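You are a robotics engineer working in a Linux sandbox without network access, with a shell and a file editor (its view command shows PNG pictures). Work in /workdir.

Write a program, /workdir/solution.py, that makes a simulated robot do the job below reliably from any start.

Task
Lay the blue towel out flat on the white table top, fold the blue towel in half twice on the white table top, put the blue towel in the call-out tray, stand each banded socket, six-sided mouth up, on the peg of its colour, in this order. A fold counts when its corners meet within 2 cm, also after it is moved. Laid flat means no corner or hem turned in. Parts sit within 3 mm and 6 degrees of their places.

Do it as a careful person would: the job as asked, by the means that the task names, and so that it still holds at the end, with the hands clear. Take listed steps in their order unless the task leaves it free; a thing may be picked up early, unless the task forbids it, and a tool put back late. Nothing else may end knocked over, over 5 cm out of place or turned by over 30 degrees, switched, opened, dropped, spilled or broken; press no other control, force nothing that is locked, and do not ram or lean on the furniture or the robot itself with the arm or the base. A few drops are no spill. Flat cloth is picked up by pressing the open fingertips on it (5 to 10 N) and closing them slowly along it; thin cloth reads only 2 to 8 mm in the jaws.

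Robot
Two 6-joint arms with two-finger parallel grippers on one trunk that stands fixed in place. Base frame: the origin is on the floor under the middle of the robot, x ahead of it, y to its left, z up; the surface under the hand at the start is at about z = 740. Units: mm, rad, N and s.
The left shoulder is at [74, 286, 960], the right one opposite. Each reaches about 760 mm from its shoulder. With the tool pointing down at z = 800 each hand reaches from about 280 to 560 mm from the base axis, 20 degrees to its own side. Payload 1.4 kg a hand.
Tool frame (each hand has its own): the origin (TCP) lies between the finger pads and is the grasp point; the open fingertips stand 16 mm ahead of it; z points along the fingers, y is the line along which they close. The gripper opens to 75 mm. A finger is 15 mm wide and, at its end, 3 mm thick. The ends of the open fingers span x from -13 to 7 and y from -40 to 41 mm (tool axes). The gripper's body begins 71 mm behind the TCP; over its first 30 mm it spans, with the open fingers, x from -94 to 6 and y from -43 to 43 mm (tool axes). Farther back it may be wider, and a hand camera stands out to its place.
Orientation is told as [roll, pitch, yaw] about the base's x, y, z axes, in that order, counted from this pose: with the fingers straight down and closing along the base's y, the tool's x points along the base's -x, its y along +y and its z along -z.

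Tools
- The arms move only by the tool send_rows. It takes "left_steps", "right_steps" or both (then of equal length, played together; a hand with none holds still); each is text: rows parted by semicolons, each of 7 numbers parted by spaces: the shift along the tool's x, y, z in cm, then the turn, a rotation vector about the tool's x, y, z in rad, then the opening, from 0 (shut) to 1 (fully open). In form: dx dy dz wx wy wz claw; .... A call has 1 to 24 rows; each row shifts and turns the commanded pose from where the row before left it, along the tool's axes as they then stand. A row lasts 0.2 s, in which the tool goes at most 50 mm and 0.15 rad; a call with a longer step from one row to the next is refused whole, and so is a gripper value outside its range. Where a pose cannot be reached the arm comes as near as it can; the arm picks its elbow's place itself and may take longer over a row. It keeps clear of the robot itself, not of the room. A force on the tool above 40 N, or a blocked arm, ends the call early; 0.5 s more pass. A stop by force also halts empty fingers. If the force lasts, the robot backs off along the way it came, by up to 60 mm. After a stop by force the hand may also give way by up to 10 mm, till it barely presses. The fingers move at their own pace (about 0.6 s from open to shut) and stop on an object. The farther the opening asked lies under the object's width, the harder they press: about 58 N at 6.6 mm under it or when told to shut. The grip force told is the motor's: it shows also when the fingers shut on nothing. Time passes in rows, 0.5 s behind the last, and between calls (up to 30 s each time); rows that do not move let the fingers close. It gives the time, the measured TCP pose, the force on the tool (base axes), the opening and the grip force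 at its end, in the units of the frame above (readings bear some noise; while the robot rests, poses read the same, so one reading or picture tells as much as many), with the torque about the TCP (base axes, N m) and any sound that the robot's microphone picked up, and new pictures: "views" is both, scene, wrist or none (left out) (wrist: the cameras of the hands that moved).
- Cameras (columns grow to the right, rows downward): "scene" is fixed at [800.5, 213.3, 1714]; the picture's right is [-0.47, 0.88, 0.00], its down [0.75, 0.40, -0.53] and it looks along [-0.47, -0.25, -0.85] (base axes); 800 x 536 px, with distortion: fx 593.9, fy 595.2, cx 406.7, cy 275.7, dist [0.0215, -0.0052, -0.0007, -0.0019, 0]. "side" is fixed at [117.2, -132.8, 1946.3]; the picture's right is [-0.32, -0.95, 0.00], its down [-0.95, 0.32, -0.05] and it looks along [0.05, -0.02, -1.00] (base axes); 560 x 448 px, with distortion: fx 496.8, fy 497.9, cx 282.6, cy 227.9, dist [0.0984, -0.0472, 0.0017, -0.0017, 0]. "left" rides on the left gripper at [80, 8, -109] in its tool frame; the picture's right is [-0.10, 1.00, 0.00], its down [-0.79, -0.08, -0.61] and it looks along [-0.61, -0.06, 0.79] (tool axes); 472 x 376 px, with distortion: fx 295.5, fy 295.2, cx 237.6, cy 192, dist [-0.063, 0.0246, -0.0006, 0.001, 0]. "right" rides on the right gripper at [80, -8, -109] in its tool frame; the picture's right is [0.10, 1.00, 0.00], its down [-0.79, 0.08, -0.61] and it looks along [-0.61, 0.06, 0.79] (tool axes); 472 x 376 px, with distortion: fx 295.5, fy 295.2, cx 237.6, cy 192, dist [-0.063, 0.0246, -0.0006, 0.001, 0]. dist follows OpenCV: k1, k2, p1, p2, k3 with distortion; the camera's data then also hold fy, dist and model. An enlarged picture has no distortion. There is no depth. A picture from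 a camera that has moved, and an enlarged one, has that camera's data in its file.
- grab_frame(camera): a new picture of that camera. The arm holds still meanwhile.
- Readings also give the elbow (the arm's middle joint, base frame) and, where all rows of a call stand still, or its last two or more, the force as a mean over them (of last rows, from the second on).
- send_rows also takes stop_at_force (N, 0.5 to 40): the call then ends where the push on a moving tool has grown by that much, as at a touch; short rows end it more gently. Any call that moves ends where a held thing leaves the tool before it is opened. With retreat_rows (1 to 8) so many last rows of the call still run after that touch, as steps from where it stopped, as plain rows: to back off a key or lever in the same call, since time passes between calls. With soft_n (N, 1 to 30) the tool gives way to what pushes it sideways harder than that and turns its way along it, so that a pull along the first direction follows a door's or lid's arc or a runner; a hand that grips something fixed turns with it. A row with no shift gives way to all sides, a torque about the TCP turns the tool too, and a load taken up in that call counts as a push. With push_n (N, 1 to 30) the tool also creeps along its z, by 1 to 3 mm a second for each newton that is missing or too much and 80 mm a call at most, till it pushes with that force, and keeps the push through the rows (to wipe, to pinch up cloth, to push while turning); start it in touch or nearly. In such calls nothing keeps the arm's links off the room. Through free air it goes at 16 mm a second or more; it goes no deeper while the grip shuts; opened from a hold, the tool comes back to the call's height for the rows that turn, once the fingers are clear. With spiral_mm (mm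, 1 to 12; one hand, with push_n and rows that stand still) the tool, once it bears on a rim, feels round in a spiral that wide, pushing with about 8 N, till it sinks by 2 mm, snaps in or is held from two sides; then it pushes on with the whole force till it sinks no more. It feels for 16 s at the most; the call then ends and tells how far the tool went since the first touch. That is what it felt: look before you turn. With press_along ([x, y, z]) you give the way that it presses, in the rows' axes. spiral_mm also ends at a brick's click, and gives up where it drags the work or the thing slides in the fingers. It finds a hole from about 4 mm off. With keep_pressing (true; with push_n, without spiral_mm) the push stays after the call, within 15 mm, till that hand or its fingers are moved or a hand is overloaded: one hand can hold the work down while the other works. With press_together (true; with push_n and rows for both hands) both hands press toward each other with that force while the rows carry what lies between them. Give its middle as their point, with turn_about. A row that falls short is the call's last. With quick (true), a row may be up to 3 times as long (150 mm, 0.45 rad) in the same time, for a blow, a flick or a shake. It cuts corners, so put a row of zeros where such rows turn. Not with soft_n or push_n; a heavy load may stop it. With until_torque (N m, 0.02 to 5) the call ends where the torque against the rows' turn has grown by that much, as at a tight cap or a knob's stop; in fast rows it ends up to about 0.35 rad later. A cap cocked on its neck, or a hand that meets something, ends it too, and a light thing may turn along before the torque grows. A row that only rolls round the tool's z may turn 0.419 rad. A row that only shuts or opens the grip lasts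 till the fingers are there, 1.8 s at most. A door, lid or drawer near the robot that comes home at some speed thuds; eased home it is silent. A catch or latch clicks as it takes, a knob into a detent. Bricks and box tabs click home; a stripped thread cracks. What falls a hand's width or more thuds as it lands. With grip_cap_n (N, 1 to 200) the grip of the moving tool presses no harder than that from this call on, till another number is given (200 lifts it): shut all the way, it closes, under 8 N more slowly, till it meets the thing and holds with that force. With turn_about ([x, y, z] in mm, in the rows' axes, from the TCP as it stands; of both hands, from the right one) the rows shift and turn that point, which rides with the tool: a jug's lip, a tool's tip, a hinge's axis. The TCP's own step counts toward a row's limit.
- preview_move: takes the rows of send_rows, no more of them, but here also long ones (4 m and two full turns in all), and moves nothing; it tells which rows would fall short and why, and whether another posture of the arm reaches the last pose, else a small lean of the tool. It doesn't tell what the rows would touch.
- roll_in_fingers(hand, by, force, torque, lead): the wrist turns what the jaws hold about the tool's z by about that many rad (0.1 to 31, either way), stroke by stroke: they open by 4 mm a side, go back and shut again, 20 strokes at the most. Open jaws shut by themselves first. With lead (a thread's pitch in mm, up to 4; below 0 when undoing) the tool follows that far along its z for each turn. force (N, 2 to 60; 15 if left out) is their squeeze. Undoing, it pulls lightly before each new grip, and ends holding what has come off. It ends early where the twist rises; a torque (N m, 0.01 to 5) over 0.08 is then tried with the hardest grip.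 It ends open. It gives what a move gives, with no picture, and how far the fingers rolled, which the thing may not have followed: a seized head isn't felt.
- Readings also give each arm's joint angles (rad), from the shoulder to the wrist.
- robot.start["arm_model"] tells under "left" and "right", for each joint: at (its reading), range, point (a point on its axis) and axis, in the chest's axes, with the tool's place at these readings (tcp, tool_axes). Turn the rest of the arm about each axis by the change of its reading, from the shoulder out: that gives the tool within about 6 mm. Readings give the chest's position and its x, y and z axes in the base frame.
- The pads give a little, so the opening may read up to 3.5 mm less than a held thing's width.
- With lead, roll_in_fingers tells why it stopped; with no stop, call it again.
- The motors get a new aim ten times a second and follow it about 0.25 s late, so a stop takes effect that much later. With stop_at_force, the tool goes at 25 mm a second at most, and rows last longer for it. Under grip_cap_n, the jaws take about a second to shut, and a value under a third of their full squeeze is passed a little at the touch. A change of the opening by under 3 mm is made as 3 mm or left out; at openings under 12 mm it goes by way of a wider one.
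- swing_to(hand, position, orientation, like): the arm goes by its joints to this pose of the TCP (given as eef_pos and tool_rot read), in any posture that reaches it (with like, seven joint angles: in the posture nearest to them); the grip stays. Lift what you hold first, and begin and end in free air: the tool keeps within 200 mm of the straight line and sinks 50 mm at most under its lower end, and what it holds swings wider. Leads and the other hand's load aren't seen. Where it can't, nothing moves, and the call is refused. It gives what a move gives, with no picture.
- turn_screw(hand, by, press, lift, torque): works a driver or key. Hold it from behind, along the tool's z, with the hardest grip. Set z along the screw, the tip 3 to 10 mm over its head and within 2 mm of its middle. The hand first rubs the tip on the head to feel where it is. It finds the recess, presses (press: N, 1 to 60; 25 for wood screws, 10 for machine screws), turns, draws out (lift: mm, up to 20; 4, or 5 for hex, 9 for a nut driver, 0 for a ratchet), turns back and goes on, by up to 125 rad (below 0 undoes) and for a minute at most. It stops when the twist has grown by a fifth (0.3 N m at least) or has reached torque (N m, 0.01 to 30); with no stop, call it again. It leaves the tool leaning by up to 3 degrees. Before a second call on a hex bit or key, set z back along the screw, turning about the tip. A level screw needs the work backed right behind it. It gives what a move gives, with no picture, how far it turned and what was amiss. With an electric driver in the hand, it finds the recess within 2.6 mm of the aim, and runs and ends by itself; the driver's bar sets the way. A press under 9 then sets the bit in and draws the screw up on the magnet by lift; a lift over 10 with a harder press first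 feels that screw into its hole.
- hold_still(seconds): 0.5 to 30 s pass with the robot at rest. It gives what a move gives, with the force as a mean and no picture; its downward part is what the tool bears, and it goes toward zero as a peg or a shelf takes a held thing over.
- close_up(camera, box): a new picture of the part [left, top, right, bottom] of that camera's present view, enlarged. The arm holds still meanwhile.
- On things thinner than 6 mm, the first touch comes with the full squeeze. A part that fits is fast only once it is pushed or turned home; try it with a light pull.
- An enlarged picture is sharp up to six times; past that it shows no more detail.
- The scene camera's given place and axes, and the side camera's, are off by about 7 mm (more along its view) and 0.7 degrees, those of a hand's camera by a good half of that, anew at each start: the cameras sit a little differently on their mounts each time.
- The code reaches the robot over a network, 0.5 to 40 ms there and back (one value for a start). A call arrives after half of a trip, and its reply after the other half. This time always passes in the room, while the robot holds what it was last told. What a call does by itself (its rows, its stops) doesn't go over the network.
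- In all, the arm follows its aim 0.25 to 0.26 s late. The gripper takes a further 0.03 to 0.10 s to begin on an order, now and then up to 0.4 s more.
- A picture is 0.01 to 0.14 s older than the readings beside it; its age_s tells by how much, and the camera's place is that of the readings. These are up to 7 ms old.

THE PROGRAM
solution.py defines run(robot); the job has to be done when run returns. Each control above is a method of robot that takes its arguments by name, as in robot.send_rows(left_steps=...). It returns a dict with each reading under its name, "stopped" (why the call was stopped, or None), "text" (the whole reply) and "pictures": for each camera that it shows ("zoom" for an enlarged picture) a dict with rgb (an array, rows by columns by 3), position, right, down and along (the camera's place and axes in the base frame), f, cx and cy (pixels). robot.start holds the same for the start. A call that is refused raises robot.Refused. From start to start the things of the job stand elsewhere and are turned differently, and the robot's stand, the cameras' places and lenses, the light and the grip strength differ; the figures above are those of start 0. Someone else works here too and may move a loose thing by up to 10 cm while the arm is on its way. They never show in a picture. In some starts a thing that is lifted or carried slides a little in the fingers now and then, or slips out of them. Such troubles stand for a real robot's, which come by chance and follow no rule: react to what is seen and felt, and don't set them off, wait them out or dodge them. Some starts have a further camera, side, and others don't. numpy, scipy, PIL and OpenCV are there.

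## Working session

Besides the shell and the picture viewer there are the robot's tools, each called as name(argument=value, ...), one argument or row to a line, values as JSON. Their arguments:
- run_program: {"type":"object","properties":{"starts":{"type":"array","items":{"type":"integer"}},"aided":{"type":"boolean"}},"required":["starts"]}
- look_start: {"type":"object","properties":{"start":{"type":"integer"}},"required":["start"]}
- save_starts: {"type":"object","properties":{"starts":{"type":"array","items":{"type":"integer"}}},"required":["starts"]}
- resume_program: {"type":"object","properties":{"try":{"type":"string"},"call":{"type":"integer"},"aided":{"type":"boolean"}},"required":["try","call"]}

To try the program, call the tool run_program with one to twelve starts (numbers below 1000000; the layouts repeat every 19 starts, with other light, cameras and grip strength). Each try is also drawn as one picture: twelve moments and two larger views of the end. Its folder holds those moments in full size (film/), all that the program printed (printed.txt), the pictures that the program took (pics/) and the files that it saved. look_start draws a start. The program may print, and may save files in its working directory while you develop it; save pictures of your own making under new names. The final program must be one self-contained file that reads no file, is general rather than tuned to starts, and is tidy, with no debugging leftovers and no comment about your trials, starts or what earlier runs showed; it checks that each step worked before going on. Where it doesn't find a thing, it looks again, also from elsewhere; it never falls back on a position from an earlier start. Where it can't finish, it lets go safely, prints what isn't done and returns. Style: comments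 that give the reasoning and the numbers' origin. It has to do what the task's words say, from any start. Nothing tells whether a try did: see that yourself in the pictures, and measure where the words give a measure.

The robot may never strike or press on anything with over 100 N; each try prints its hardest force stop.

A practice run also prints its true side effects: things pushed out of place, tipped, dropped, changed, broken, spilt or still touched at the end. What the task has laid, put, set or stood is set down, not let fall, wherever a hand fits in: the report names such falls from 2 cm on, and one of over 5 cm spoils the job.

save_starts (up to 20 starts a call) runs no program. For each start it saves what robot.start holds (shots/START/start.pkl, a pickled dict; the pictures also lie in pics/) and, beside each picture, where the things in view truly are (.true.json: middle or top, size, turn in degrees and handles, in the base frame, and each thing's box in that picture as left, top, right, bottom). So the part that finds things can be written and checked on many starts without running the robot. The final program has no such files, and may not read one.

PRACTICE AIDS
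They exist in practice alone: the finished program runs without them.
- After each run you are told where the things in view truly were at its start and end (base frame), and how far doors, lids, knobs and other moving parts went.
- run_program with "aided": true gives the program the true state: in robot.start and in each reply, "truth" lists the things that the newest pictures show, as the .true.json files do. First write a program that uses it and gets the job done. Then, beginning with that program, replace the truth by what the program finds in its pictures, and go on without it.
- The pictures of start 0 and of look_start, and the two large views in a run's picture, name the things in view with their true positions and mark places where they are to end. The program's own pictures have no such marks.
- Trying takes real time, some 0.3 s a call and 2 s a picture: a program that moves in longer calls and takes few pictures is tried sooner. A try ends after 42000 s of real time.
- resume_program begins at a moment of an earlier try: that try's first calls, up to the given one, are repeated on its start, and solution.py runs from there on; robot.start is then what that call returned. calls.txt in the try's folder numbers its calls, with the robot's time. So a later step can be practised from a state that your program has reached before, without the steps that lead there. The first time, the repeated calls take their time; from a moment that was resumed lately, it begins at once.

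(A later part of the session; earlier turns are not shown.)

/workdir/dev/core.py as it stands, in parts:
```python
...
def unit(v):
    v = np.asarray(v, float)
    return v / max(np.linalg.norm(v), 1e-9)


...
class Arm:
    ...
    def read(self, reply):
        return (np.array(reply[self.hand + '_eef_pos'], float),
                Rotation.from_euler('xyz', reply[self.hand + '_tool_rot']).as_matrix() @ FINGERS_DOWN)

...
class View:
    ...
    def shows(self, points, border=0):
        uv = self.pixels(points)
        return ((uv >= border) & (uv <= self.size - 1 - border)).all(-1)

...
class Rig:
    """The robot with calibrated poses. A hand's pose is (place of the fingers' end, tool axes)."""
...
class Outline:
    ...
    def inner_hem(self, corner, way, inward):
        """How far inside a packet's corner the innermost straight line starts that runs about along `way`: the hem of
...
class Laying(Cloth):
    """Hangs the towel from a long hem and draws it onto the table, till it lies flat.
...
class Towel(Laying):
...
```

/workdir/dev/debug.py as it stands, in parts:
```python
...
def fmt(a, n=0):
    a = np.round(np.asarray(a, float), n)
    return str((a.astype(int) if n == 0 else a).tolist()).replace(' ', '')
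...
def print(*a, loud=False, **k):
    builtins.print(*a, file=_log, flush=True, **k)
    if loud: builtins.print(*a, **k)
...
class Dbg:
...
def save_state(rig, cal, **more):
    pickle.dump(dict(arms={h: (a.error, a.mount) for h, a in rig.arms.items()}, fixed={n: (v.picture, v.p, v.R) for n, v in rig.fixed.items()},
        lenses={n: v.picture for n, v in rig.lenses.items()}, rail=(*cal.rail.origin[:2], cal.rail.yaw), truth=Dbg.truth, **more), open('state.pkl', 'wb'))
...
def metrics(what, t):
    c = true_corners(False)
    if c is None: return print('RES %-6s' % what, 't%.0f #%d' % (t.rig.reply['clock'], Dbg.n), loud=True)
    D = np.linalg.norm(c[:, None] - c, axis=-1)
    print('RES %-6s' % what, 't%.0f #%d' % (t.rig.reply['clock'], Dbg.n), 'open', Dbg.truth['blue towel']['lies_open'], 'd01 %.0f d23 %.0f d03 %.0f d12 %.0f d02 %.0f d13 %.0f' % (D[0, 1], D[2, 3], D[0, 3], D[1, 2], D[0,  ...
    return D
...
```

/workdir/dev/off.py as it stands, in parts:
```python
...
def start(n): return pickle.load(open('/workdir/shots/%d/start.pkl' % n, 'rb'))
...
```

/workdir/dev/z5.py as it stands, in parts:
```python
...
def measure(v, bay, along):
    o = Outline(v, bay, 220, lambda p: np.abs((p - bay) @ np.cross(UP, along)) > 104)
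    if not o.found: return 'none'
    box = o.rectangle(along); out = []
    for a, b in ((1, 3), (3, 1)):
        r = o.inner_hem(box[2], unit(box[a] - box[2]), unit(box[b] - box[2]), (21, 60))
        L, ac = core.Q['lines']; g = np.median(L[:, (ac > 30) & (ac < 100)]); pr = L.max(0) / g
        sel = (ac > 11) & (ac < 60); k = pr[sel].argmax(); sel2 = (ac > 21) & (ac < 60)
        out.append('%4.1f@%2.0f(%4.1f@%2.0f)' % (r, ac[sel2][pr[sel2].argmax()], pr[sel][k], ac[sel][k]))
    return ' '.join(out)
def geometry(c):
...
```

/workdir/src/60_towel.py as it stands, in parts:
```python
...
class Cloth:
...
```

```bash
cd /workdir; cat src/64_fold.py; sed -n 100,271p src/60_towel.py
```

```text
# ----------------------------------------------------------------------------------------------
# Planning the folds and the way into the tray
# ----------------------------------------------------------------------------------------------

PACKET_LONG, PACKET_WIDE = TOWEL_LONG / 2, TOWEL_SHORT / 2
# Outlines of a well-folded towel, as measured: folded once, folded twice, and lying in the bay, 4 mm nearer to the cameras.
STRIP, PACKET, PACKET_IN_BAY = (434.0, 145.0), (217.0, 151.0), (222.0, 152.0)
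END_INSET = 22.0  # from the short hems to the pinches of the first fold
HALF_DROP = (TOWEL_SHORT - PINCH_OPENING) / 2  # how far the halves hang under these pinches
CREASE_GRIP, CREASE_OPENING = (25.0, 7.5), 45.0  # for the second fold: from the short hem and from the first crease
# The second fold's half circle: degrees, height, tilt, and what is added to the radius. It starts slack, so that the
# cloth buckles and is not dragged. It ends high, as the whole weight of the upper half would draw the lower one along.
PAGE_TURN = ((20, 60, 0.0, -8), (35, 60, 0.2, -8), (50, 50, 0.4, -8), *((angle, 45, 0.4, 0) for angle in range(65, 141, 15)),
             (155, 55, 0.4, -1), (169, 55, 0.4, -3), (174.5, 35, 0.4, -5), (177.5, 15, 0.4, -5))
SPINE_OPENING, SPINE_DEEP = 36.0, 13.0  # from some 20 mm on, the inner finger pleats the top layer and draws it off the others
TRAILER = 110.0  # from the grip on the spine to the middle of what drags on the table
SCOOP_LEANS = (0.0, 0.1, -0.1, 0.2, -0.2, 0.3, -0.3, 0.4, -0.4, 0.5, 0.6)


def scoop_axes(yaw, lean, facing, layers, opening):
    """Tilted so that the outer fingertip runs on the table while the inner one bears on the layers."""
    return trailing(aim(yaw, lean), facing, layers / max(opening, 11.5))


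class Bed:
    """Where the folded towel lies: from the first crease's left end, `along` that crease and `out` to the hems."""

    def __init__(self, corner, along, length=TOWEL_LONG):
        self.corner, self.along, self.out, self.length = at_height(corner, TABLE_Z), along, np.cross(UP, along), length

    def place(self, along, out, up=0.0):
        return self.corner + along * self.along + out * self.out + up * UP


class FoldPlans:
    """The hands' ways for a bed. Each plan comes with its strain: about the radians by which the arms'
    reach keeps the hands off their best poses, and infinity where there is no way."""

    def __init__(self, shop):
        self.shop, self.rig = shop, shop.rig

    def best_bed(self):
        """The bed on which all three steps strain least. Swinging the hanging towel round would shift its halves."""
        shop, choices = self.shop, []
        for out, side, turn in product(range(45, 130, 15), range(-160, 50, 20), (-0.15, 0, 0.15)):
            bed = Bed(shop.lane.place(out, side), rot(turn * UP) @ shop.lane.side)
            corner = np.array([toward(angle) for angle in np.radians(np.arange(30, 151, 10))]) * np.hypot(PACKET_LONG + 10, PACKET_WIDE)
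            swept = np.array([bed.place(along, out) for along in np.linspace(-10, TOWEL_LONG + 10, 9) for out in (-5, 60, 120, 190)]
                             + [bed.place(PACKET_LONG + along, out) for along, out, _ in corner])
            if shop.gap(swept).min() > 15 and shop.edge.depth(swept).min() > 10:
                choices.append((self.first_fold(bed)[0] + abs(turn) + abs(side) / 1000, bed))
        best = (np.inf, None)
        for strain, bed in sorted(choices, key=lambda choice: choice[0]):
            strain += self.page_turn(Bed(bed.place(0, -12), bed.along))[0] if strain < best[0] else 0  # the crease may land this much nearer
            strain += self.into_tray(Bed(bed.place(PACKET_LONG, 0), bed.along))[0] if strain < best[0] else 0
            best = min(best, (strain, bed), key=lambda choice: choice[0])
        if best[1] is None:
            raise GiveUp('there is no place on the table where the hands can fold the towel')
        log('bed', '%.2f' % best[0], fmt(best[1].corner), '%.0f' % np.degrees(heading(best[1].along)))
        return best[1]

    def first_fold(self, bed, leans=(0.4, 0.2)):
        """Strain and poses that lower the hanging halves and draw them toward the robot, crease first.

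        The fingers trail where the arm needs that for its reach.
        """
        paths, strain = {}, 0.0
        for hand, along, lean in zip(HANDS, (END_INSET, TOWEL_LONG - END_INSET), leans):
            paths[hand], R = [], aim(heading(bed.along), lean)
            for out, up in ((190, HALF_DROP + 37), (186, HALF_DROP + 12), (136, HALF_DROP - 16), (36, 24), (16, SET_DOWN + 2)):
                tip = bed.place(along, out, up)
                trail = next((t for t in np.arange(0, 0.9, 0.1) if self.rig.room(hand, tip, trailing(R, -bed.out, t)) > 0.05), None)
                if trail is None:
                    return np.inf, None
                paths[hand].append((tip, trailing(R, -bed.out, trail)))
                strain += trail / 6
        return strain, paths

    @staticmethod
    def half_circle(bed, lean):
        """Poses that lead the crease's left end round its middle to the right end. The fingers lean only at the start."""
        poses = []
        for angle, up, tilt, more in PAGE_TURN:
            spoke = rot(-np.radians(angle) * UP) @ -bed.along
            tip = bed.place(bed.length / 2, 0, up) + (bed.length / 2 - CREASE_GRIP[0] + more) * spoke
            poses.append((tip, trailing(aim(heading(spoke), lean * max(1 - angle / 140, 0)), np.cross(spoke, UP), tilt)))
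        return poses

    def page_turn(self, bed):
        """Strain, and the right hand's lean at the crease's left end."""
        for lean in SCOOP_LEANS:
            scoop = [(bed.place(*CREASE_GRIP, up), scoop_axes(heading(-bed.along), lean, -bed.out, 3, CREASE_OPENING)) for up in (0, 30, 60, 100)]
            if all(self.rig.room('right', *pose) > 0.08 for pose in scoop + self.half_circle(bed, lean)):
                return 2 * abs(lean), lean
        return np.inf, None

    def drag_way(self, packet):
        """The fingers' way with the spine, from the packet's left end over the tray's near rim into the bay.

        The packet follows like a trailer. Lists the fingers' place and the packet's heading.
        """
        forward, step = self.shop.into_bay(), 10.0
        # The way keeps to the left, the first crease's side, so that the loose corners stay off the bay's wall.
        wall = at_height(self.shop.rail.place(BAY_CENTRE) - BAY_HALF[1] * forward + 8 * np.cross(UP, forward), TABLE_Z)
        tip, course = packet.place(SPINE_DEEP + 15, PACKET_WIDE / 2), heading(-packet.along)
        tail, way, last = tip + TRAILER * packet.along, [], PACKET_LONG - SPINE_DEEP + 20
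        while (tip - wall) @ forward < last and len(way) < 150:
            ahead = wall + ((tip - wall) @ forward + 70) * forward
            course += np.clip(wrap(heading(ahead - tip) - course), -step / 80, step / 80)
            tip = tip + step * toward(course)
            tail = tip - TRAILER * unit(tip - tail)
            # The rim is 28 mm high, and the spine droops beside the fingers.
            up = np.interp((tip - wall) @ forward, [-110, -45, 20, 90, last - 20, last], [28, 48, 56, 52, 42, 26])
            way.append((tip + up * UP, heading(tip - tail)))
        return way[::-1][::4][::-1]

    def into_tray(self, packet):
        """Strain, hand, spot and yaw and lean for the scoop, and poses into the bay."""
        rig, shop, way, best = self.rig, self.shop, self.drag_way(packet), (np.inf, None, None, None)
        tails = np.array([tip - TRAILER * toward(course) for tip, course in way])
        crossing = np.abs(shop.rail.tray_gap(tails) - 60).argmin()
        strain = 2 * abs(wrap(way[crossing][1] - heading(shop.into_bay()))) + sum(dist(tails, place).min() < 115 for place in shop.sockets.values())
        spot, facing = packet.place(SPINE_DEEP - SPINE_OPENING / 2, PACKET_WIDE / 2), -packet.along
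        for hand, turn in product(HANDS, (-np.pi / 2, np.pi / 2)):
            yaw = heading(facing) + turn
            for lean in SCOOP_LEANS:
                first, last = (scoop_axes(yaw, lean, facing, 4, opening) for opening in (SPINE_OPENING, 0))
                if min(rig.room(hand, spot, first), rig.room(hand, spot + 120 * UP, first), rig.room(hand, spot - 45 * facing, last)) > 0.06:
                    steps = [self.drawing(hand, tip, course, turn) for tip, course in way]
                    best = min(best, (strain + 2 * abs(lean) + max(off for off, _ in steps), hand, (spot, yaw, lean), [pose for _, pose in steps]),
                               key=lambda choice: choice[0])
                    break
        return best

    def drawing(self, hand, tip, course, turn):
        """Strain and pose of a hand that draws the packet. It leans outward and lags in its turn as its reach needs."""
        tipping = np.cross(unit(at_height(tip - SHOULDER[hand], 0)), UP)
        for lean, lag in sorted(product(np.arange(0, 1.25, 0.1), np.arange(-0.6, 0.61, 0.15)), key=lambda off: np.abs(off).sum()):
            R = rot(tipping * lean) @ trailing(aim(course + turn + lag), toward(course), 0.3)
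            if self.rig.room(hand, tip, R, 0) > 0.05:
                return lean + abs(lag), (tip, R)
        return np.inf, None


# ----------------------------------------------------------------------------------------------
# Folding the towel and putting it in the tray
# ----------------------------------------------------------------------------------------------

class Towel(Laying):
    def __init__(self, shop):
        super().__init__(shop)
        self.plans = FoldPlans(shop)
        self.along = shop.lane.side  # the way that the towel's long hems run
        self.strip, self.retries, self.misses = STRIP, 0, 0

    def fold_into_tray(self):
        """Takes the towel from state to state. A step that has left it as it lay is tried again;
        if that does not help, or if a step has spoilt it, it is laid out anew."""
        steps = self.fold_lengthwise, self.fold_across, self.put_in_tray
        states = (self.is_flat,
                  lambda outline: self.is_folded(outline, self.strip, loose=[2, 3]),
                  lambda outline: self.is_folded(outline, PACKET, loose=[2]),
                  self.is_in_tray)
        outline, done = self.lay_out(False), 0
        while done < len(steps):
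            made = steps[done](outline)
            self.put_down()
            outline = self.survey()[0]
            log('STEP', done, made); fold_data(self, done + made)
            if made and states[done + 1](outline):
                done, self.retries = done + 1, 0
            elif self.retries < 2 and states[done](outline):
                self.retries += 1
            else:
                outline, done, self.retries = self.lay_out(True), 0, 0

    def fold_lengthwise(self, outline):
        """Both hands pinch the towel along its middle and lift it: the ridge becomes the crease,
        and the halves hang corner to corner. Then it is laid on the table again."""
        rig, bed = self.rig, self.plans.best_bed()
        box = outline.rectangle(self.lane.side)
        ends = np.array([box[0] + box[3], box[1] + box[2]]) / 2
        along = unit(ends[1] - ends[0])
        self.strip = np.maximum(STRIP, [dist(*ends), 0])  # a mosaic can show the towel a little too long
        spots = ends + np.outer([END_INSET, -END_INSET], along)
        # A hand keeps one lean all the way, so as not to wring the crease.
        leans = [[lean for lean in np.arange(0, 0.81, 0.05) if all(rig.room(hand, spot + up * UP, aim(heading(along), lean)) > 0.06 for up in (0, 90))]
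                 for hand, spot in zip(HANDS, spots)]
        _, leans = min(((self.plans.first_fold(bed, pair)[0] + sum(pair), pair) for pair in product(*leans)), default=(np.inf, None))
        log('fold1', _, leans)
        if leans is None or leans[0] > 0.57 and not self.retries:  # leaning more, the left hand bends the crease's end
            self.draw(outline, ends[0] + 45 * along, np.outer((50, 35, 20), unit(at_height(SHOULDER['left'] - spots[0], 0))))
            return False
        poses = {hand: (spot, aim(heading(along), lean)) for hand, spot, lean in zip(HANDS, spots, leans)}
        for _ in range(3):
            grips = self.aim_at(outline, {hand: pose for hand, pose in poses.items() if not self.holds(hand)}, 100)
            if not grips or self.close_on(grips, PINCH_OPENING + 4 * self.misses, PINCH_FORCE + 4 * self.misses):
                break
            self.misses = min(self.misses + 1, 2)  # a hand that stands askew bears on one fingertip till it is pressed level
        if not all(map(self.holds, HANDS)):
            return False
        if not self.carry({hand: [(at_height(rig.tip(hand), CLOTH_Z + HALF_DROP + 40), rig.axes(hand))] for hand in HANDS}, speed=100):
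            return False
        spare = dist(*spots) - (TOWEL_LONG - 2 * END_INSET)
        paths = self.plans.first_fold(bed, leans)[1]
        paths['right'] = [(tip + spare * bed.along, R) for tip, R in paths['right']]
        if not self.carry(paths, speed=100):
            return False
        self.let_go(HANDS, -bed.out)
        self.middle, self.along = bed.place(TOWEL_LONG / 2, PACKET_WIDE / 2), bed.along
        return True

    def bed_of(self, outline):
        """Set by the far corners, so that a fold across the bed's middle brings these together."""
        box = outline.rectangle(self.along)
        along = unit(box[2] - box[3])
        return Bed(box[0], along, (box[2] + box[3] - 2 * box[0]) @ along)

    def scoop(self, hand, spot, yaw, lean, facing, layers, opening):
        """Takes all layers at a folded edge: the inner finger pins them while the outer one runs under them
        from the bare table. The hand follows by half of the jaws' stroke, which keeps the inner finger at rest."""
        def motion(a, b):
            before, after = (scoop_axes(yaw, lean, facing, layers, gap) for gap in (a, b))
            return np.r_[(b - a) / 2 * facing, rotvec(after @ before.T)]

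        R = trailing(scoop_axes(yaw, lean, facing, layers, opening), facing, 0.06 * self.retries)  # the outer finger may have run over the edge
        return self.close_on({hand: (spot, R)}, opening, 7.5, 2.0 * layers, motion=motion)

    def fold_across(self, outline):
        """The right hand scoops up the crease at the left end, and turns that half over like a page.

        The crease is stiff and leads the rest of the half round with it, so the layers stay as they lie.
        The hand's own camera first finds both of the crease's ends.
        """
        seen = self.bed_of(outline)
        lean, ends = self.plans.page_turn(seen)[1], []
        log('fold2', fmt(seen.corner), '%.0f' % np.degrees(heading(seen.along)), lean, '%.0f' % seen.length)
        if lean is None:
            return False
        for along, R in ((seen.length - CREASE_GRIP[0], trailing(aim(heading(seen.along)), -seen.out, 0.2)),
< truncated lines 243-249 >
... bed = Bed(Bed(ends[1], along).place(*np.negative(CREASE_GRIP)), along, dist(*ends) + 2 * CREASE_GRIP[0])
        if not self.scoop('right', ends[1], heading(-along), lean, -bed.out, 3, CREASE_OPENING):
            return False
        snap(self, 'scooped', seen)
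        poses = self.plans.half_circle(bed, lean)
        if not (self.carry({'right': poses[:-2]}, speed=80) and self.carry({'right': poses[-2:]}, speed=SLOW)):
            return False
        snap(self, 'turned')
        self.let_go(['right'], -bed.out, 34.0)
        self.middle, self.along = bed.place(1.5 * PACKET_LONG, PACKET_WIDE / 2), bed.along
        return True

    def put_in_tray(self, outline):
        """Scoops up the packet's spine and draws it over the rim. The rest stays flat, so the layers keep their places."""
        rig = self.rig
        self.shop.follow_tray()
        packet, forward = self.bed_of(outline), self.shop.into_bay()
        _, hand, grip, poses = self.plans.into_tray(packet)
        log('into tray', hand, '%.2f' % _, grip and grip[2])
        if hand is None:
            return False
        spot, yaw, lean = grip
        spot = spot + 3 * self.retries * packet.along  # a spine that got away is taken deeper
        exact = self.aim_at(outline, {hand: (spot, scoop_axes(yaw, lean, -packet.along, 4, SPINE_OPENING))}, 120)
        if not (exact and self.scoop(hand, exact[hand][0], yaw, lean, -packet.along, 4, SPINE_OPENING)):
            return False
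        snap(self, 'scooped')
        if not self.carry({hand: poses}, speed=80):
            return False
        snap(self, 'dragged')
        R = rig.axes(hand)
        ahead = 25 * R[:, 1] * np.sign(R[:, 1] @ forward)
        rig.jaws[hand] = 50.0  # the outer finger makes way for the spine to unroll, and must not sink in doing so
        rig.shift(hand, at_height(ahead, abs(ahead[2])), speed=SLOW, rest=2)
        rig.shift(hand, 20 * UP - 50 * R[:, 2], speed=SLOW)
        self.middle, self.along = poses[-1][0] - 70 * forward, -forward
        return True

    def is_folded(self, outline, size, loose=(), behind_rim=False):
        """Layers that miss each other by the task's 20 mm make a side 10 mm too long or, if they are turned against
        each other, leave the `loose` corners 9 mm blunt. A corner that is turned in leaves the outline blunter still,
        or shows as a line on the layers under it.

        A mosaic's scale is unsure by 2 %, and its pictures are taken from so low that the tray's rim can hide a part.
        """
        box = outline.rectangle(self.along)
        over = dist(box, np.roll(box, -1, 0)) - np.tile(size, 2)
        blunt = dist(box[:, None], outline.rim).min(1)
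        log('folded? over', fmt(over), 'blunt', fmt(blunt), 'area %.3f' % (outline.area / np.prod(size)), 'line %.3f' % outline.sharpest_line(box[2]))
        most = 12.0 if self.by_mosaic else 8.5
        whole = behind_rim and self.by_mosaic or over.min() > -most and blunt.max() < 16 and all(blunt[k] < 8.5 for k in loose)
        return whole and over.max() < most and outline.area < 1.07 * np.prod(size) and outline.sharpest_line(box[2]) < 0.033

    def is_in_tray(self, outline):
        """The grip on the spine can draw the top layer back without changing the outline, so closer views must show its hems in place."""
        closer = self.outlines_in(self.shop.follow_tray(), 220)
        rail = self.shop.rail
        beyond = (np.abs(rail.local(outline.rim) - BAY_CENTRE)[:, :2] - BAY_HALF).max()
        log('beyond the bay %.0f' % beyond)
        short = [close.inner_hem(box[2], unit(box[a] - box[2]), unit(box[b] - box[2])) for close in closer if close.view.shows(close.rim, 3).all()
                 for box in [close.rectangle(self.along)] for a, b in ((1, 3), (3, 1))]
        log('top short by', short)
        return self.is_folded(outline, PACKET_IN_BAY, behind_rim=True) and beyond < 8 and max(short, default=0) < 22  # 20 mm and the blur
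        for turn in (0, 0.25, -0.25, 0.5, -0.5, 0.8, -0.8, 1.2, -1.2, 1.57):
            for flip in (0, np.pi):
                cost = 40 * abs(turn) + 8 * flip
                spot = outline.pinch_spot(corner, aim(yaw + turn), PINCH_OPENING, INSET, self.shop.free_for_fingers)
                if spot is None or (best and cost + dist(spot, corner) >= best[0]):
                    continue
                deeper = spot + np.outer(range(0, 41 if chest_gap(spot) < 110 else 1, 10), AHEAD)  # next to the chest, it may have to be
                spot, lean = next(((spot, lean) for spot in deeper
                                   for lean in [rig.least_lean(hand, [spot, spot + 40 * UP], yaw + turn + flip)] if lean is not None), (None, None))
                if spot is None:
                    continue
                R = aim(yaw + turn + flip, lean)
                cost += dist(spot, corner) + 25 * abs(lean)
                if (best is None or cost < best[0]) and min(rig.arm_gap({hand: (spot + up * UP, R)}) for up in (0, 65, 130)) > ARM_GAP:
                    best = cost, spot if dist(spot, deeper[0]) > 5 else corner, spot, R
        return best

    def hover(self, hand, spot, R, height):
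        """Brings the open hand over a spot. Returns its camera's view, or None if it did not get there."""
        rig = self.rig
        rig.jaws[hand] = FULL_OPENING
        over = rig.within_reach(hand, at_height(spot, TABLE_Z) + height * R[:, 2] / R[2, 2], R)
        rig.move({hand: rig.way_to(hand, *over)}, speed=240, rest=1)
        return rig.look(hand) if rig.reached(hand, over[0]) else None

    def aim_at_corner(self, hand, corner, spot, R, opening, inset):
        """The hand's own camera settles the last millimetres. None if the towel no longer lies as it was seen."""
        view = self.hover(hand, spot, R, 65)
        near = view and Outline(view, spot, 130, self.shop.rail.covers, least_area=1200, bridge=31)  # sheen leaves pale streaks
        exact = near.pinch_spot(corner, R, opening, inset, self.shop.free_for_fingers) if near and near.found else None
        if exact is None or dist(exact, spot) > 47:
            return None
        # A raised corner misleads a leaning camera, and the spot may lie just out of reach. Then the planned one has a say.
        goals = (spot + share * (exact - spot) for share in (1, 0.7, 0.35, 0))
        poses = (self.rig.within_reach(hand, at_height(goal, self.shop.bed(goal)), R, margin=0.04) for goal in goals)
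        return next((pose for pose in poses if np.linalg.norm(pose[0] - spot) < max(30, 0.65 * opening)), None)

    def pinch_corners(self, grips, from_hem=0.0):
        """Takes the cloth at corners, {hand: (aim, spot, axes)}, with the ridge at least `from_hem` inside the outline.
        Where layers lie on each other, it takes a wider and firmer pinch."""
        for opening, inset, force in ((PINCH_OPENING, INSET, PINCH_FORCE), (56.0, 14.0, 10.0), (72.0, 12.0, 15.0)):
            poses = {}
            for hand in [hand for hand in grips if not self.holds(hand)]:
                poses[hand] = self.aim_at_corner(hand, *grips[hand], max(opening, 2 * (from_hem - inset - 1.5)), inset)
                if poses[hand] is None:
                    return False
            if not poses or self.close_on(poses, opening, force):
                return True
        return False

    def aim_at(self, outline, poses, height):
        """Corrects poses on the flat or folded towel by the hands' cameras, which see its hems from `height`.
        None if the towel no longer lies as it was seen."""
        exact = {}
        for hand, (spot, R) in poses.items():
            view = self.hover(hand, spot, R, height / R[2, 2] ** 2)  # a leaning camera sees the table only far ahead
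            spot = view and outline.as_seen(spot, view, lambda points: self.rig.clear_of_fingers(hand, view, points))
            if spot is None:
                return None
            exact[hand] = at_height(spot, TABLE_Z), R
        return exact

    def pressing(self, hands, force):
        down = unit(sum(self.rig.axes(hand).T @ -UP for hand in hands))
        return dict(push_n=force, press_along=down.tolist())

    def slide_jaws(self, hands, opening, force, motion=lambda a, b: np.zeros(6)):
        """Opens or shuts fingertips that press on the cloth, 6 mm a row. `motion` gives the hand's shift
        and turn in the base's axes while the opening goes from a to b."""
        rig = self.rig
        rig.jaws.update({hand: opening for hand in hands})
        for _ in range(5):  # a ridge that buckles between the fingers can pass for a loss and end the call
            now = max(rig.opening(hand) for hand in hands)
            openings = np.r_[np.linspace(now, opening, int(abs(opening - now) / 6) + 2), [opening] * 3]
            rows = {hand: [] for hand in hands}
            for hand in hands:
                R = rig.axes(hand)
                for a, b in zip(openings, openings[1:]):
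                    shift, turn = np.split(motion(a, b), 2)
                    rows[hand].append(np.r_[R.T @ shift / 10, R.T @ turn, a / FULL_OPENING])  # the arm lags the jaws by a row
                    R = rot(turn) @ R
            if LOST not in (rig.send(rows, **self.pressing(hands, force)) or ''):
                break

    def touch_down(self, poses, opening, force, thick=2.0):
        rig, hands = self.rig, list(poses)
        rig.jaws.update({hand: opening for hand in hands})
        for height, speed in ((45, 150), (thick + 12, SLOW), (thick + 5, SLOW)):  # each step makes good what the last one fell short of
            goals = {hand: [(spot + height * UP, R)] for hand, (spot, R) in poses.items()}
            if rig.move(goals, speed=speed) or not all(rig.reached(hand, goals[hand][0][0]) for hand in hands):
                return False
        for hand in hands:
            rig.set_jaws(hand, [opening] * 8, **self.pressing([hand], force))
        return True

    def close_on(self, poses, opening=PINCH_OPENING, force=PINCH_FORCE, thick=2.0, **motion):
        if not self.touch_down(poses, opening, force, thick):
            return False
        rig = self.rig
        self.slide_jaws(list(poses), 0, force, **motion)
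        return self.carry({hand: [(at_height(rig.tip(hand), spot[2] + 25 + thick), rig.axes(hand) if motion else R)]
                           for hand, (spot, R) in poses.items()}, speed=100)

    def carry(self, paths, **options):
        """Moves hands that hold cloth. Tells whether they got there and all still hold it."""
        for attempt in range(6):
            stopped = self.rig.move(paths, **options)
            if not (stopped and (LOST in stopped or stopped == FELL_SHORT and attempt < 2) and all(map(self.holds, paths))):
                break
            # A ridge that settles in the jaws can pass for a loss and end the call; go on from there.
            passed = min(np.linalg.norm([pose[0] - self.rig.tip(hand) for pose in path], axis=1).argmin() for hand, path in paths.items())
            paths = {hand: path[passed:] for hand, path in paths.items()}
        return not stopped and all(map(self.holds, paths))

    def let_go(self, hands, along=np.zeros(3), opening=PINCH_OPENING):
        """Opens the fingers. Moving by half the opening meanwhile keeps the trailing finger at rest;
        a tilted hand also rises, or its lower finger would sink onto the cloth and drag it."""
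        rig = self.rig
        rig.jaws.update({hand: opening for hand in hands})
        rig.move({hand: [(rig.tip(hand) + (along + abs(rig.axes(hand)[2, 1]) * UP) * opening / 2, rig.axes(hand))] for hand in hands}, speed=SLOW, rest=2)
        rig.shift(hands, UP * 50, speed=120)

    def back_off(self, hand):
        """Opens the fingers and draws them out of the cloth the way they point."""
        self.rig.set_jaws(hand, [30] * 2)
        self.rig.shift(hand, -90 * self.rig.axes(hand)[:, 2], speed=120)

    def wipe(self, steps):
        """Both hands press lightly on the near corners and draw them toward the robot and apart.

        A step is (toward, apart, opening). Pressing harder, the fingertips would stick to the table.
        """
        rig, lane = self.rig, self.lane
        rig.jaws.update({hand: steps[-1][2] for hand in HANDS})
        rig.send({hand: [np.r_[rig.axes(hand).T @ (way * apart * lane.side - near * lane.out) / 10, 0, 0, 0, gap / FULL_OPENING]
                         for near, apart, gap in steps] for hand, way in zip(HANDS, (-1, 1))}, **self.pressing(HANDS, WIPE_FORCE))
        rig.move({hand: [(rig.tip(hand) + by, rig.axes(hand)) for by in (20 * UP, 60 * UP + 20 * lane.out)] for hand in HANDS}, speed=120)

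    def put_down(self):
        """Draws whatever is still held onto the lane in a line, so that nothing falls and no heap forms."""
        rig, lane = self.rig, self.lane
        if all(map(self.holds, HANDS)) and np.linalg.norm(rig.tip('left') - rig.tip('right')) < 220:  # too close to move side by side
            self.back_off('left')
        hands = [hand for hand in HANDS if self.holds(hand)]
        self.park([hand for hand in HANDS if hand not in hands])
        for _ in range(2 if hands else 0):
            paths = {}
            for hand in hands:
                tip, way = rig.tip(hand), []
                if tip[2] > TABLE_Z + 60 or lane.gap(tip) > 30:
                    side = np.clip((tip - lane.origin) @ lane.side, 15, TOWEL_LONG)
                    first, last = (side, side) if len(hands) == 2 else (60, 400) if hand == 'right' else (120, 15)
                    high = np.clip(tip[2] - TABLE_Z, 220 if lane.gap(tip) < 30 else LONGEST_HANG, LONGEST_HANG)
                    way = [at_height(tip, TABLE_Z + high), lane.place(240, first, high), lane.place(240, first, min(high, 380))]
                    tip = lane.place(60, last)
                paths[hand] = rig.carry_poses(hand, way + [at_height(tip, CLOTH_Z + 2 * SET_DOWN)], yaw_of(rig.axes(hand)))
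            if self.carry(paths, speed=150) or all(rig.tip(hand)[2] < TABLE_Z + 60 for hand in hands if self.holds(hand)):
                break
        if hands:
            self.let_go(hands)
            self.middle = lane.place(TOWEL_SHORT / 2, TOWEL_LONG / 2)

    def hem_poses(self, span, way, left_way=None):
        """Poses that lead the hem between the hands along (out, up) over the lane; the left end may lag."""
        rig, lane, inset = self.rig, self.lane, 15.0
        line = rig.tip('right') - rig.tip('left')
        turn = wrap(heading(lane.side) - heading(line)) if dist(line, [0, 0]) > 150 else 0.0
        left_way = left_way or way
        sides = np.sqrt(span ** 2 - (np.subtract(way, left_way) ** 2).sum(1))
        return {'left': rig.carry_poses('left', [lane.place(out, inset, up) for out, up in left_way], heading(lane.side)),
                'right': rig.carry_poses('right', [lane.place(out, inset + side, up) for (out, up), side in zip(way, sides)],
                                         yaw_of(rig.axes('right')) + turn)}
```

```bash
cd /workdir; NOW=$(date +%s); cat > dev/p58.py <<EOF
_run = run
BUILT = $NOW
def _wall():
    return (time.time() - (BUILT if 0 < Dbg.t0 - BUILT < 6000 else Dbg.t0)) / 60
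def _aid():
    _T = Towel.__init__
    def _dT(self, shop):
        save_state(shop.rig, Dbg.cal, edge=vars(shop.edge), lane=vars(shop.lane), sockets=shop.sockets); print('towel begins at', Dbg.n, 't%.0f' % shop.rig.reply['clock'], 'lane', fmt(shop.lane.origin), fmt(shop.lane.out, 2), shop.lane.depth)
        Dbg.verbose = True; Dbg.shop = shop; _T(self, shop)
    Towel.__init__ = _dT
    _L = Laying.lay_out
    def _dL(self, anew):
        o = _L(self, anew); metrics('flat', self); return o
    Laying.lay_out = _dL
    _F = Towel.fold_into_tray
    def _dF(self):
        while True:
            _F(self); D = metrics('tray', self); print('IN TRAY t%.0f spread %.0f' % (self.rig.reply['clock'], D.max()), loud=True)
    Towel.fold_into_tray = _dF
    _plain_survey = Cloth.survey
    def _stop_survey(self, **k):
        o = _plain_survey(self, **k)
        if self.rig.reply['clock'] > 1600 or _wall() > 63: raise KeyError('stop')
        return o
    Cloth.survey = _stop_survey
    _plain_call = Rig.call
    def _stop_call(self, control, **a):
        if _wall() > 66: raise KeyError('hard stop')
        return _plain_call(self, control, **a)
    Rig.call = _stop_call
    globals()['snap'] = lambda *a, **k: None
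@guarded
def run(robot):
    if robot.start.get('truth'): _aid()
    try: _run(robot)
    except KeyError as e:
        if 'stop' not in str(e): raise
    print('RES end t%.0f' % Dbg.rig.reply['clock'], 'wall %.0f min' % _wall(), loud=True)
EOF
./build.sh dev/p58.py; cat dev/smoke.py; cat dev/lay4.py; sed -n 1,99p src/60_towel.py
```

```text
"""Static checks of solution.py, and a run up to its first call."""
import ast, builtins, pickle, os, symtable
src = open('/workdir/solution.py').read(); os.makedirs('/workdir/tmp/smoke', exist_ok=True); os.chdir('/workdir/tmp/smoke')
G = {'__name__': 'smoke'}; exec(compile(src, 'solution.py', 'exec'), G)
def walk(t):
    yield t
    for c in t.get_children(): yield from walk(c)
print('undefined', sorted({s.get_name() for t in walk(symtable.symtable(src, 's', 'exec')) for s in t.get_symbols() if s.is_global() and s.is_referenced() and s.get_name() not in G and not hasattr(builtins, s.get_name())}))
tree = ast.parse(src)
have = {n.attr for n in ast.walk(tree) if isinstance(n, ast.Attribute) and isinstance(n.ctx, ast.Store)} | {n.name for n in ast.walk(tree) if isinstance(n, ast.FunctionDef)} | {n.id for c in ast.walk(tree) if isinstance(c, ast.ClassDef) for a in c.body if isinstance(a, ast.Assign) for n in ast.walk(a.targets[0]) if isinstance(n, ast.Name)}
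own = ('self', 'rig', 'shop', 'lane', 'outline', 'view', 'rail', 'bed', 'plans')
name = lambda v: v.id if isinstance(v, ast.Name) else v.attr if isinstance(v, ast.Attribute) else None
print('attrs', sorted({n.attr for n in ast.walk(tree) if isinstance(n, ast.Attribute) and name(n.value) in own} - have))
class Stop(BaseException): pass
class Robot:
    class Refused(Exception): pass
    start = pickle.load(open('/workdir/shots/1/start.pkl', 'rb'))
    def __getattr__(s, k): raise Stop
try: G['run'](Robot())
except Stop: print('reached first call')
"""one line a start: each lay's kind and the area that it left; near flat also true face (g/B), believed turn, flaws"""
import sys, glob, re, pickle, numpy as np
for d in sorted(glob.glob('/workdir/runs/%s_start*' % sys.argv[1]), key=lambda d: int(d.split('start')[1])):
    if len(sys.argv) > 2 and d.split('start')[1] not in sys.argv[2:]: continue
    L = open(d + '/log.txt').read().split('\n'); kind = '-'; out = []; air = ''
    lane = pickle.load(open(d + '/state.pkl', 'rb'))['lane']; A = np.array([lane['side'], lane['out']])
    for i, l in enumerate(L):
        if l.startswith('     towel'): c = np.array(eval(l.split()[1]), float)
        if l.startswith('lowest'): air = 'A'
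        if l.startswith('LAY'): kind = air + l.split()[1][0] + ('X' if l.split()[2] in ('None', 'False') else ''); air = ''
        if l.startswith('pressed corner'): kind = 'p'
        if l.startswith('RES state'): out.append('S' + l[9]); kind = '-'
        if l.startswith('flat?'):
            a = l.split(); s = '%s%.0f' % (kind, 100 * float(a[5]))
            if float(a[5]) > 0.85:
                nl = int(np.argmax(((c - c.mean(0)) @ A.T) @ (-1, -1)))
                s += '(%s%s %s %s)' % ('gB'[nl % 2], {'True': 'T', 'False': 'F', 'None': '?'}[a[9]], a[3][1:-1], a[7][1:-1])
            out.append(s); kind = 'w'
    print(d.split('start')[1] + ':', ' '.join(out))


# ----------------------------------------------------------------------------------------------
# Taking hold of the towel and letting it go
# ----------------------------------------------------------------------------------------------

PINCH_OPENING = 48.0  # the towel is stiff: between fingers much closer than 40 mm it does not buckle up
PINCH_FORCE = 7.0     # the task asks for 5 to 10 N
WIPE_FORCE = 2.5      # enough to draw the whole towel along
INSET = 9.0           # of the fingertips from the outline
HELD = INSET + 1.5 + PINCH_OPENING  # from the hem to where the cloth leaves the inner finger
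SET_DOWN = 8.0        # height of the fingers' ends over the cloth's bed when they let go
SLOW = 60.0           # mm/s near things: the arm stops 0.25 s late, and at this pace stays well under 100 N
ARM_GAP = 60.0
FOREARM_HALF = 60.0   # half of the arm's widest link, from pictures
LONGEST_HANG = 500.0  # held this high near a corner, the towel clears the tray and the sockets


class Cloth:
    def __init__(self, shop):
        self.shop, self.rig, self.lane = shop, shop.rig, shop.lane
        self.middle = shop.lane.place(TOWEL_SHORT / 2, 100)
        self.by_mosaic = len(shop.rig.fixed) < 2

    def park(self, hands=HANDS):
        """A hem can catch on a fingertip and would then be dragged along. So hands that come from the cloth
        first rise straight up, till the towel's own weight strips it off."""
        rig = self.rig
        low = [hand for hand in hands if rig.tip(hand)[2] < TABLE_Z + 120]
        if low:
            rig.jaws.update({hand: FULL_OPENING for hand in low})
            rig.move({hand: [rig.within_reach(hand, at_height(rig.tip(hand), TABLE_Z + up), rig.axes(hand), margin=0.25)
                             for up in (150, 250, 340)] for hand in low}, speed=240)
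        rig.park(hands)

    def survey(self, park=True):
        """The towel's outlines, the one seen most from above first. A hand looks too if the fixed cameras
        do not show all of it, or if there is only the one that looks at a slant."""
        rig = self.rig
        if park:
            self.park()
        for half in (340, 520):
            square = [self.middle + (x, y, 0) for x in (-half, half) for y in (-half, half)]
            outlines = self.outlines_in([rig.look_at(name, square) for name in rig.fixed], half + 100)
            whole = [o for o in outlines if self.in_full_view(o)]
            if whole or not park:
                break
        if park and (not whole or self.by_mosaic):
            whole = self.look_from_above(outlines) + whole
        if not (whole or outlines):
            raise GiveUp('the towel was not found')
        outlines = sorted(whole or outlines, key=lambda o: -unit(o.view.p - o.middle)[2])
        self.middle = outlines[0].middle
        return outlines

    def look_from_above(self, outlines):
        """The nearer hand takes pictures from high up, till they cover the towel and its surroundings.
        Returns the outline in their mosaic as a list of one, or of none if that does not show it all."""
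        def steeply_seen(view, points):
            return rig.clear_of_fingers(hand, view, points) & (dist(points, view.p) < 0.8 * (view.p[2] - CLOTH_Z))

        rig, pieces, found = self.rig, [], []
        self.middle = outlines[0].middle if outlines else self.middle
        hand = min(HANDS, key=lambda hand: dist(self.middle, SHOULDER[hand]))
        plan = Plan(at_height(self.middle, CLOTH_Z), 440, 1.0)
        spots, poses = plan.points()[::20, ::20].reshape(-1, 3), rig.lookouts(hand, self.middle)
        worths = np.array([steeply_seen(view, spots) * (1 - dist(spots, view.p) / 1000) for view in (rig.outlook_from(hand, *pose) for pose in poses)])
        while len(pieces) < 6:
            rims = [outline.rim[::20] for outline in found + outlines]
            gains = worths @ (dist(spots[:, None], np.vstack(rims)).min(1) < 35 if rims else np.ones(len(spots)))
            if gains.max() < 2:
                break
            rig.move({hand: rig.way_to(hand, *poses[gains.argmax()])}, speed=240, rest=1)
            view = rig.look(hand)
            worths[gains.argmax()] = worths[:, steeply_seen(view, spots)] = 0
            pieces.append((view, steeply_seen(view, plan.points())))
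            found = self.outlines_in([mosaic(plan, pieces)], 440)
        log('mosaic', hand, len(poses), [fmt(view.p) for view, _ in pieces])
        rig.park([hand])
        return [o for o in found if np.isfinite([o.view.sample(o.rim + 6 * toward(k * np.pi / 2)) for k in range(4)]).all()]

    def outlines_in(self, views, half):
        return [o for o in (Outline(view, self.middle, half, self.shop.rail.covers) for view in views) if o.found]

    def in_full_view(self, outline):
        arms = np.vstack([self.rig.body(hand, *self.rig.pose(hand)) for hand in HANDS])
        view, rim = outline.view, outline.rim[::10]
        sights = (rim - view.p) / np.linalg.norm(rim - view.p, axis=1, keepdims=True)
        return view.shows(rim, 3).all() and np.linalg.norm(np.cross(sights[:, None], arms - view.p), axis=-1).min() > FOREARM_HALF

    def holds(self, hand):
        return self.rig.jaws[hand] == 0 and self.rig.opening(hand) > 0.7  # empty jaws read 0, cloth 1.3 mm or more

    def plan_pinch(self, outline, hand, corner, yaw):
        """Cost, aim, spot and tool axes of the best pinch at a corner, or None if it is out of reach.

        The ridge should run along `yaw`, where the cloth will be pulled taut; it then leaves no pleat.
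        """
        rig, best = self.rig, None
```

```bash
cd /workdir/dev; python3 - <<'EOF'
s = open('z5.py').read()
a = s.index("        r = o.inner_hem"); b = s.index("    return ' '.join(out)")
s = s[:a] + "        out.append('%4.1f%s' % (o.inner_hem(box[2], unit(box[a] - box[2]), unit(box[b] - box[2])), '' if o.view.shows(o.rim, 3).all() else '!'))\n" + s[b:]
open('z5.py', 'w').write(s)
EOF
time timeout 120 python3 z5.py
```

```text
159:300        spread 34 top [0,0]     0.0  0.0 |  0.0  0.0
159:301        spread  7 top [0,4]    none |  0.0!  0.0!
159:302        spread 16 top [8,4]     8.0  0.0 |  0.0!  0.0!
159:303        spread 16 top [15,1]   18.0  0.0 | 16.0  0.0
159:305        spread 36 top [30,0]   34.5  0.0 | 32.0  2.0
159:307        spread  5 top [1,0]     0.0!  0.0! |  0.0  0.0
159:309        spread 18 top [1,1]     0.0  0.0 |  0.0  0.0
159:310        spread 10 top [0,6]     0.0  8.0 |  0.0  0.0
124_start30    spread 15 top [1,0]     0.0!  0.0! |  0.0  0.0
124_start37    spread 70 top [67,20]   5.0  7.0 | 31.0  5.5
131_start60    spread 10 top [0,6]     0.0! 10.0! |  0.0  7.5
131_start66    spread 14 top [0,1]     0.0  0.0 |  0.0  0.0
131_start71    spread  7 top [0,3]     0.0  0.0 |  0.0  0.0
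131_start72    spread 13 top [0,8]     0.0!  0.0! |  0.0  9.0
131_start81    spread 17 top [0,9]     0.0! 11.0! |  0.0 11.5
147_start38    spread 12 top [0,0]     0.0  0.0 |  0.0  0.0
147_start44    spread 17 top [0,10]   10.5  0.0 |  0.0  0.0
147_start47    spread 14 top [4,8]     0.0!  0.0! |  0.0!  0.0!
147_start48    spread  9 top [0,1]     0.0  6.5 |  0.0  7.0
151_start49    spread 15 top [13,0]    0.0  0.0 | 12.0  0.0
152_start43    spread 20 top [0,13]    0.0 11.0 |  0.0! 12.0!
152_start48    spread 13 top [0,3]     6.5  7.5 |  0.0  7.5
152_start50    spread  8 top [0,0]     0.0  0.0 |  0.0  0.0
152_start66    spread 10 top [1,0]     0.0  0.0 |  0.0  0.0
152_start83    spread 22 top [11,0]   16.0  0.0 | 11.5!  0.0!
156_start120   spread  7 top [0,2]     0.0  0.0 |  0.0!  0.0!
156_start121   spread 12 top [0,4]     0.0!  0.0! |  0.0!  0.0!
156_start123   spread 19 top [1,13]    0.0! 11.5! |  0.0 13.5
156_start124   spread 16 top [0,12]    0.0 12.0 |  0.0 10.5
156_start126   spread  7 top [0,3]     8.0  0.0 |  0.0  0.0
156_start127   spread 28 top [13,0]   12.0!  4.0! |  0.0!  0.0!
156_start127   spread 17 top [0,0]     0.0  0.0 |  0.0!  0.0!
156_start130   spread 35 top [0,4]     0.0!  0.0! |  0.0  4.5
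156_start133   spread 13 top [1,0]     0.0  0.0 |  0.0  8.0
158_start146   spread  9 top [1,6]     0.0  9.0 |  0.0  7.0
158_start151   spread 15 top [13,0]   15.0  0.0 | 15.5  0.0
real	0m5.833s
user	0m10.641s
sys	0m0.498s
```

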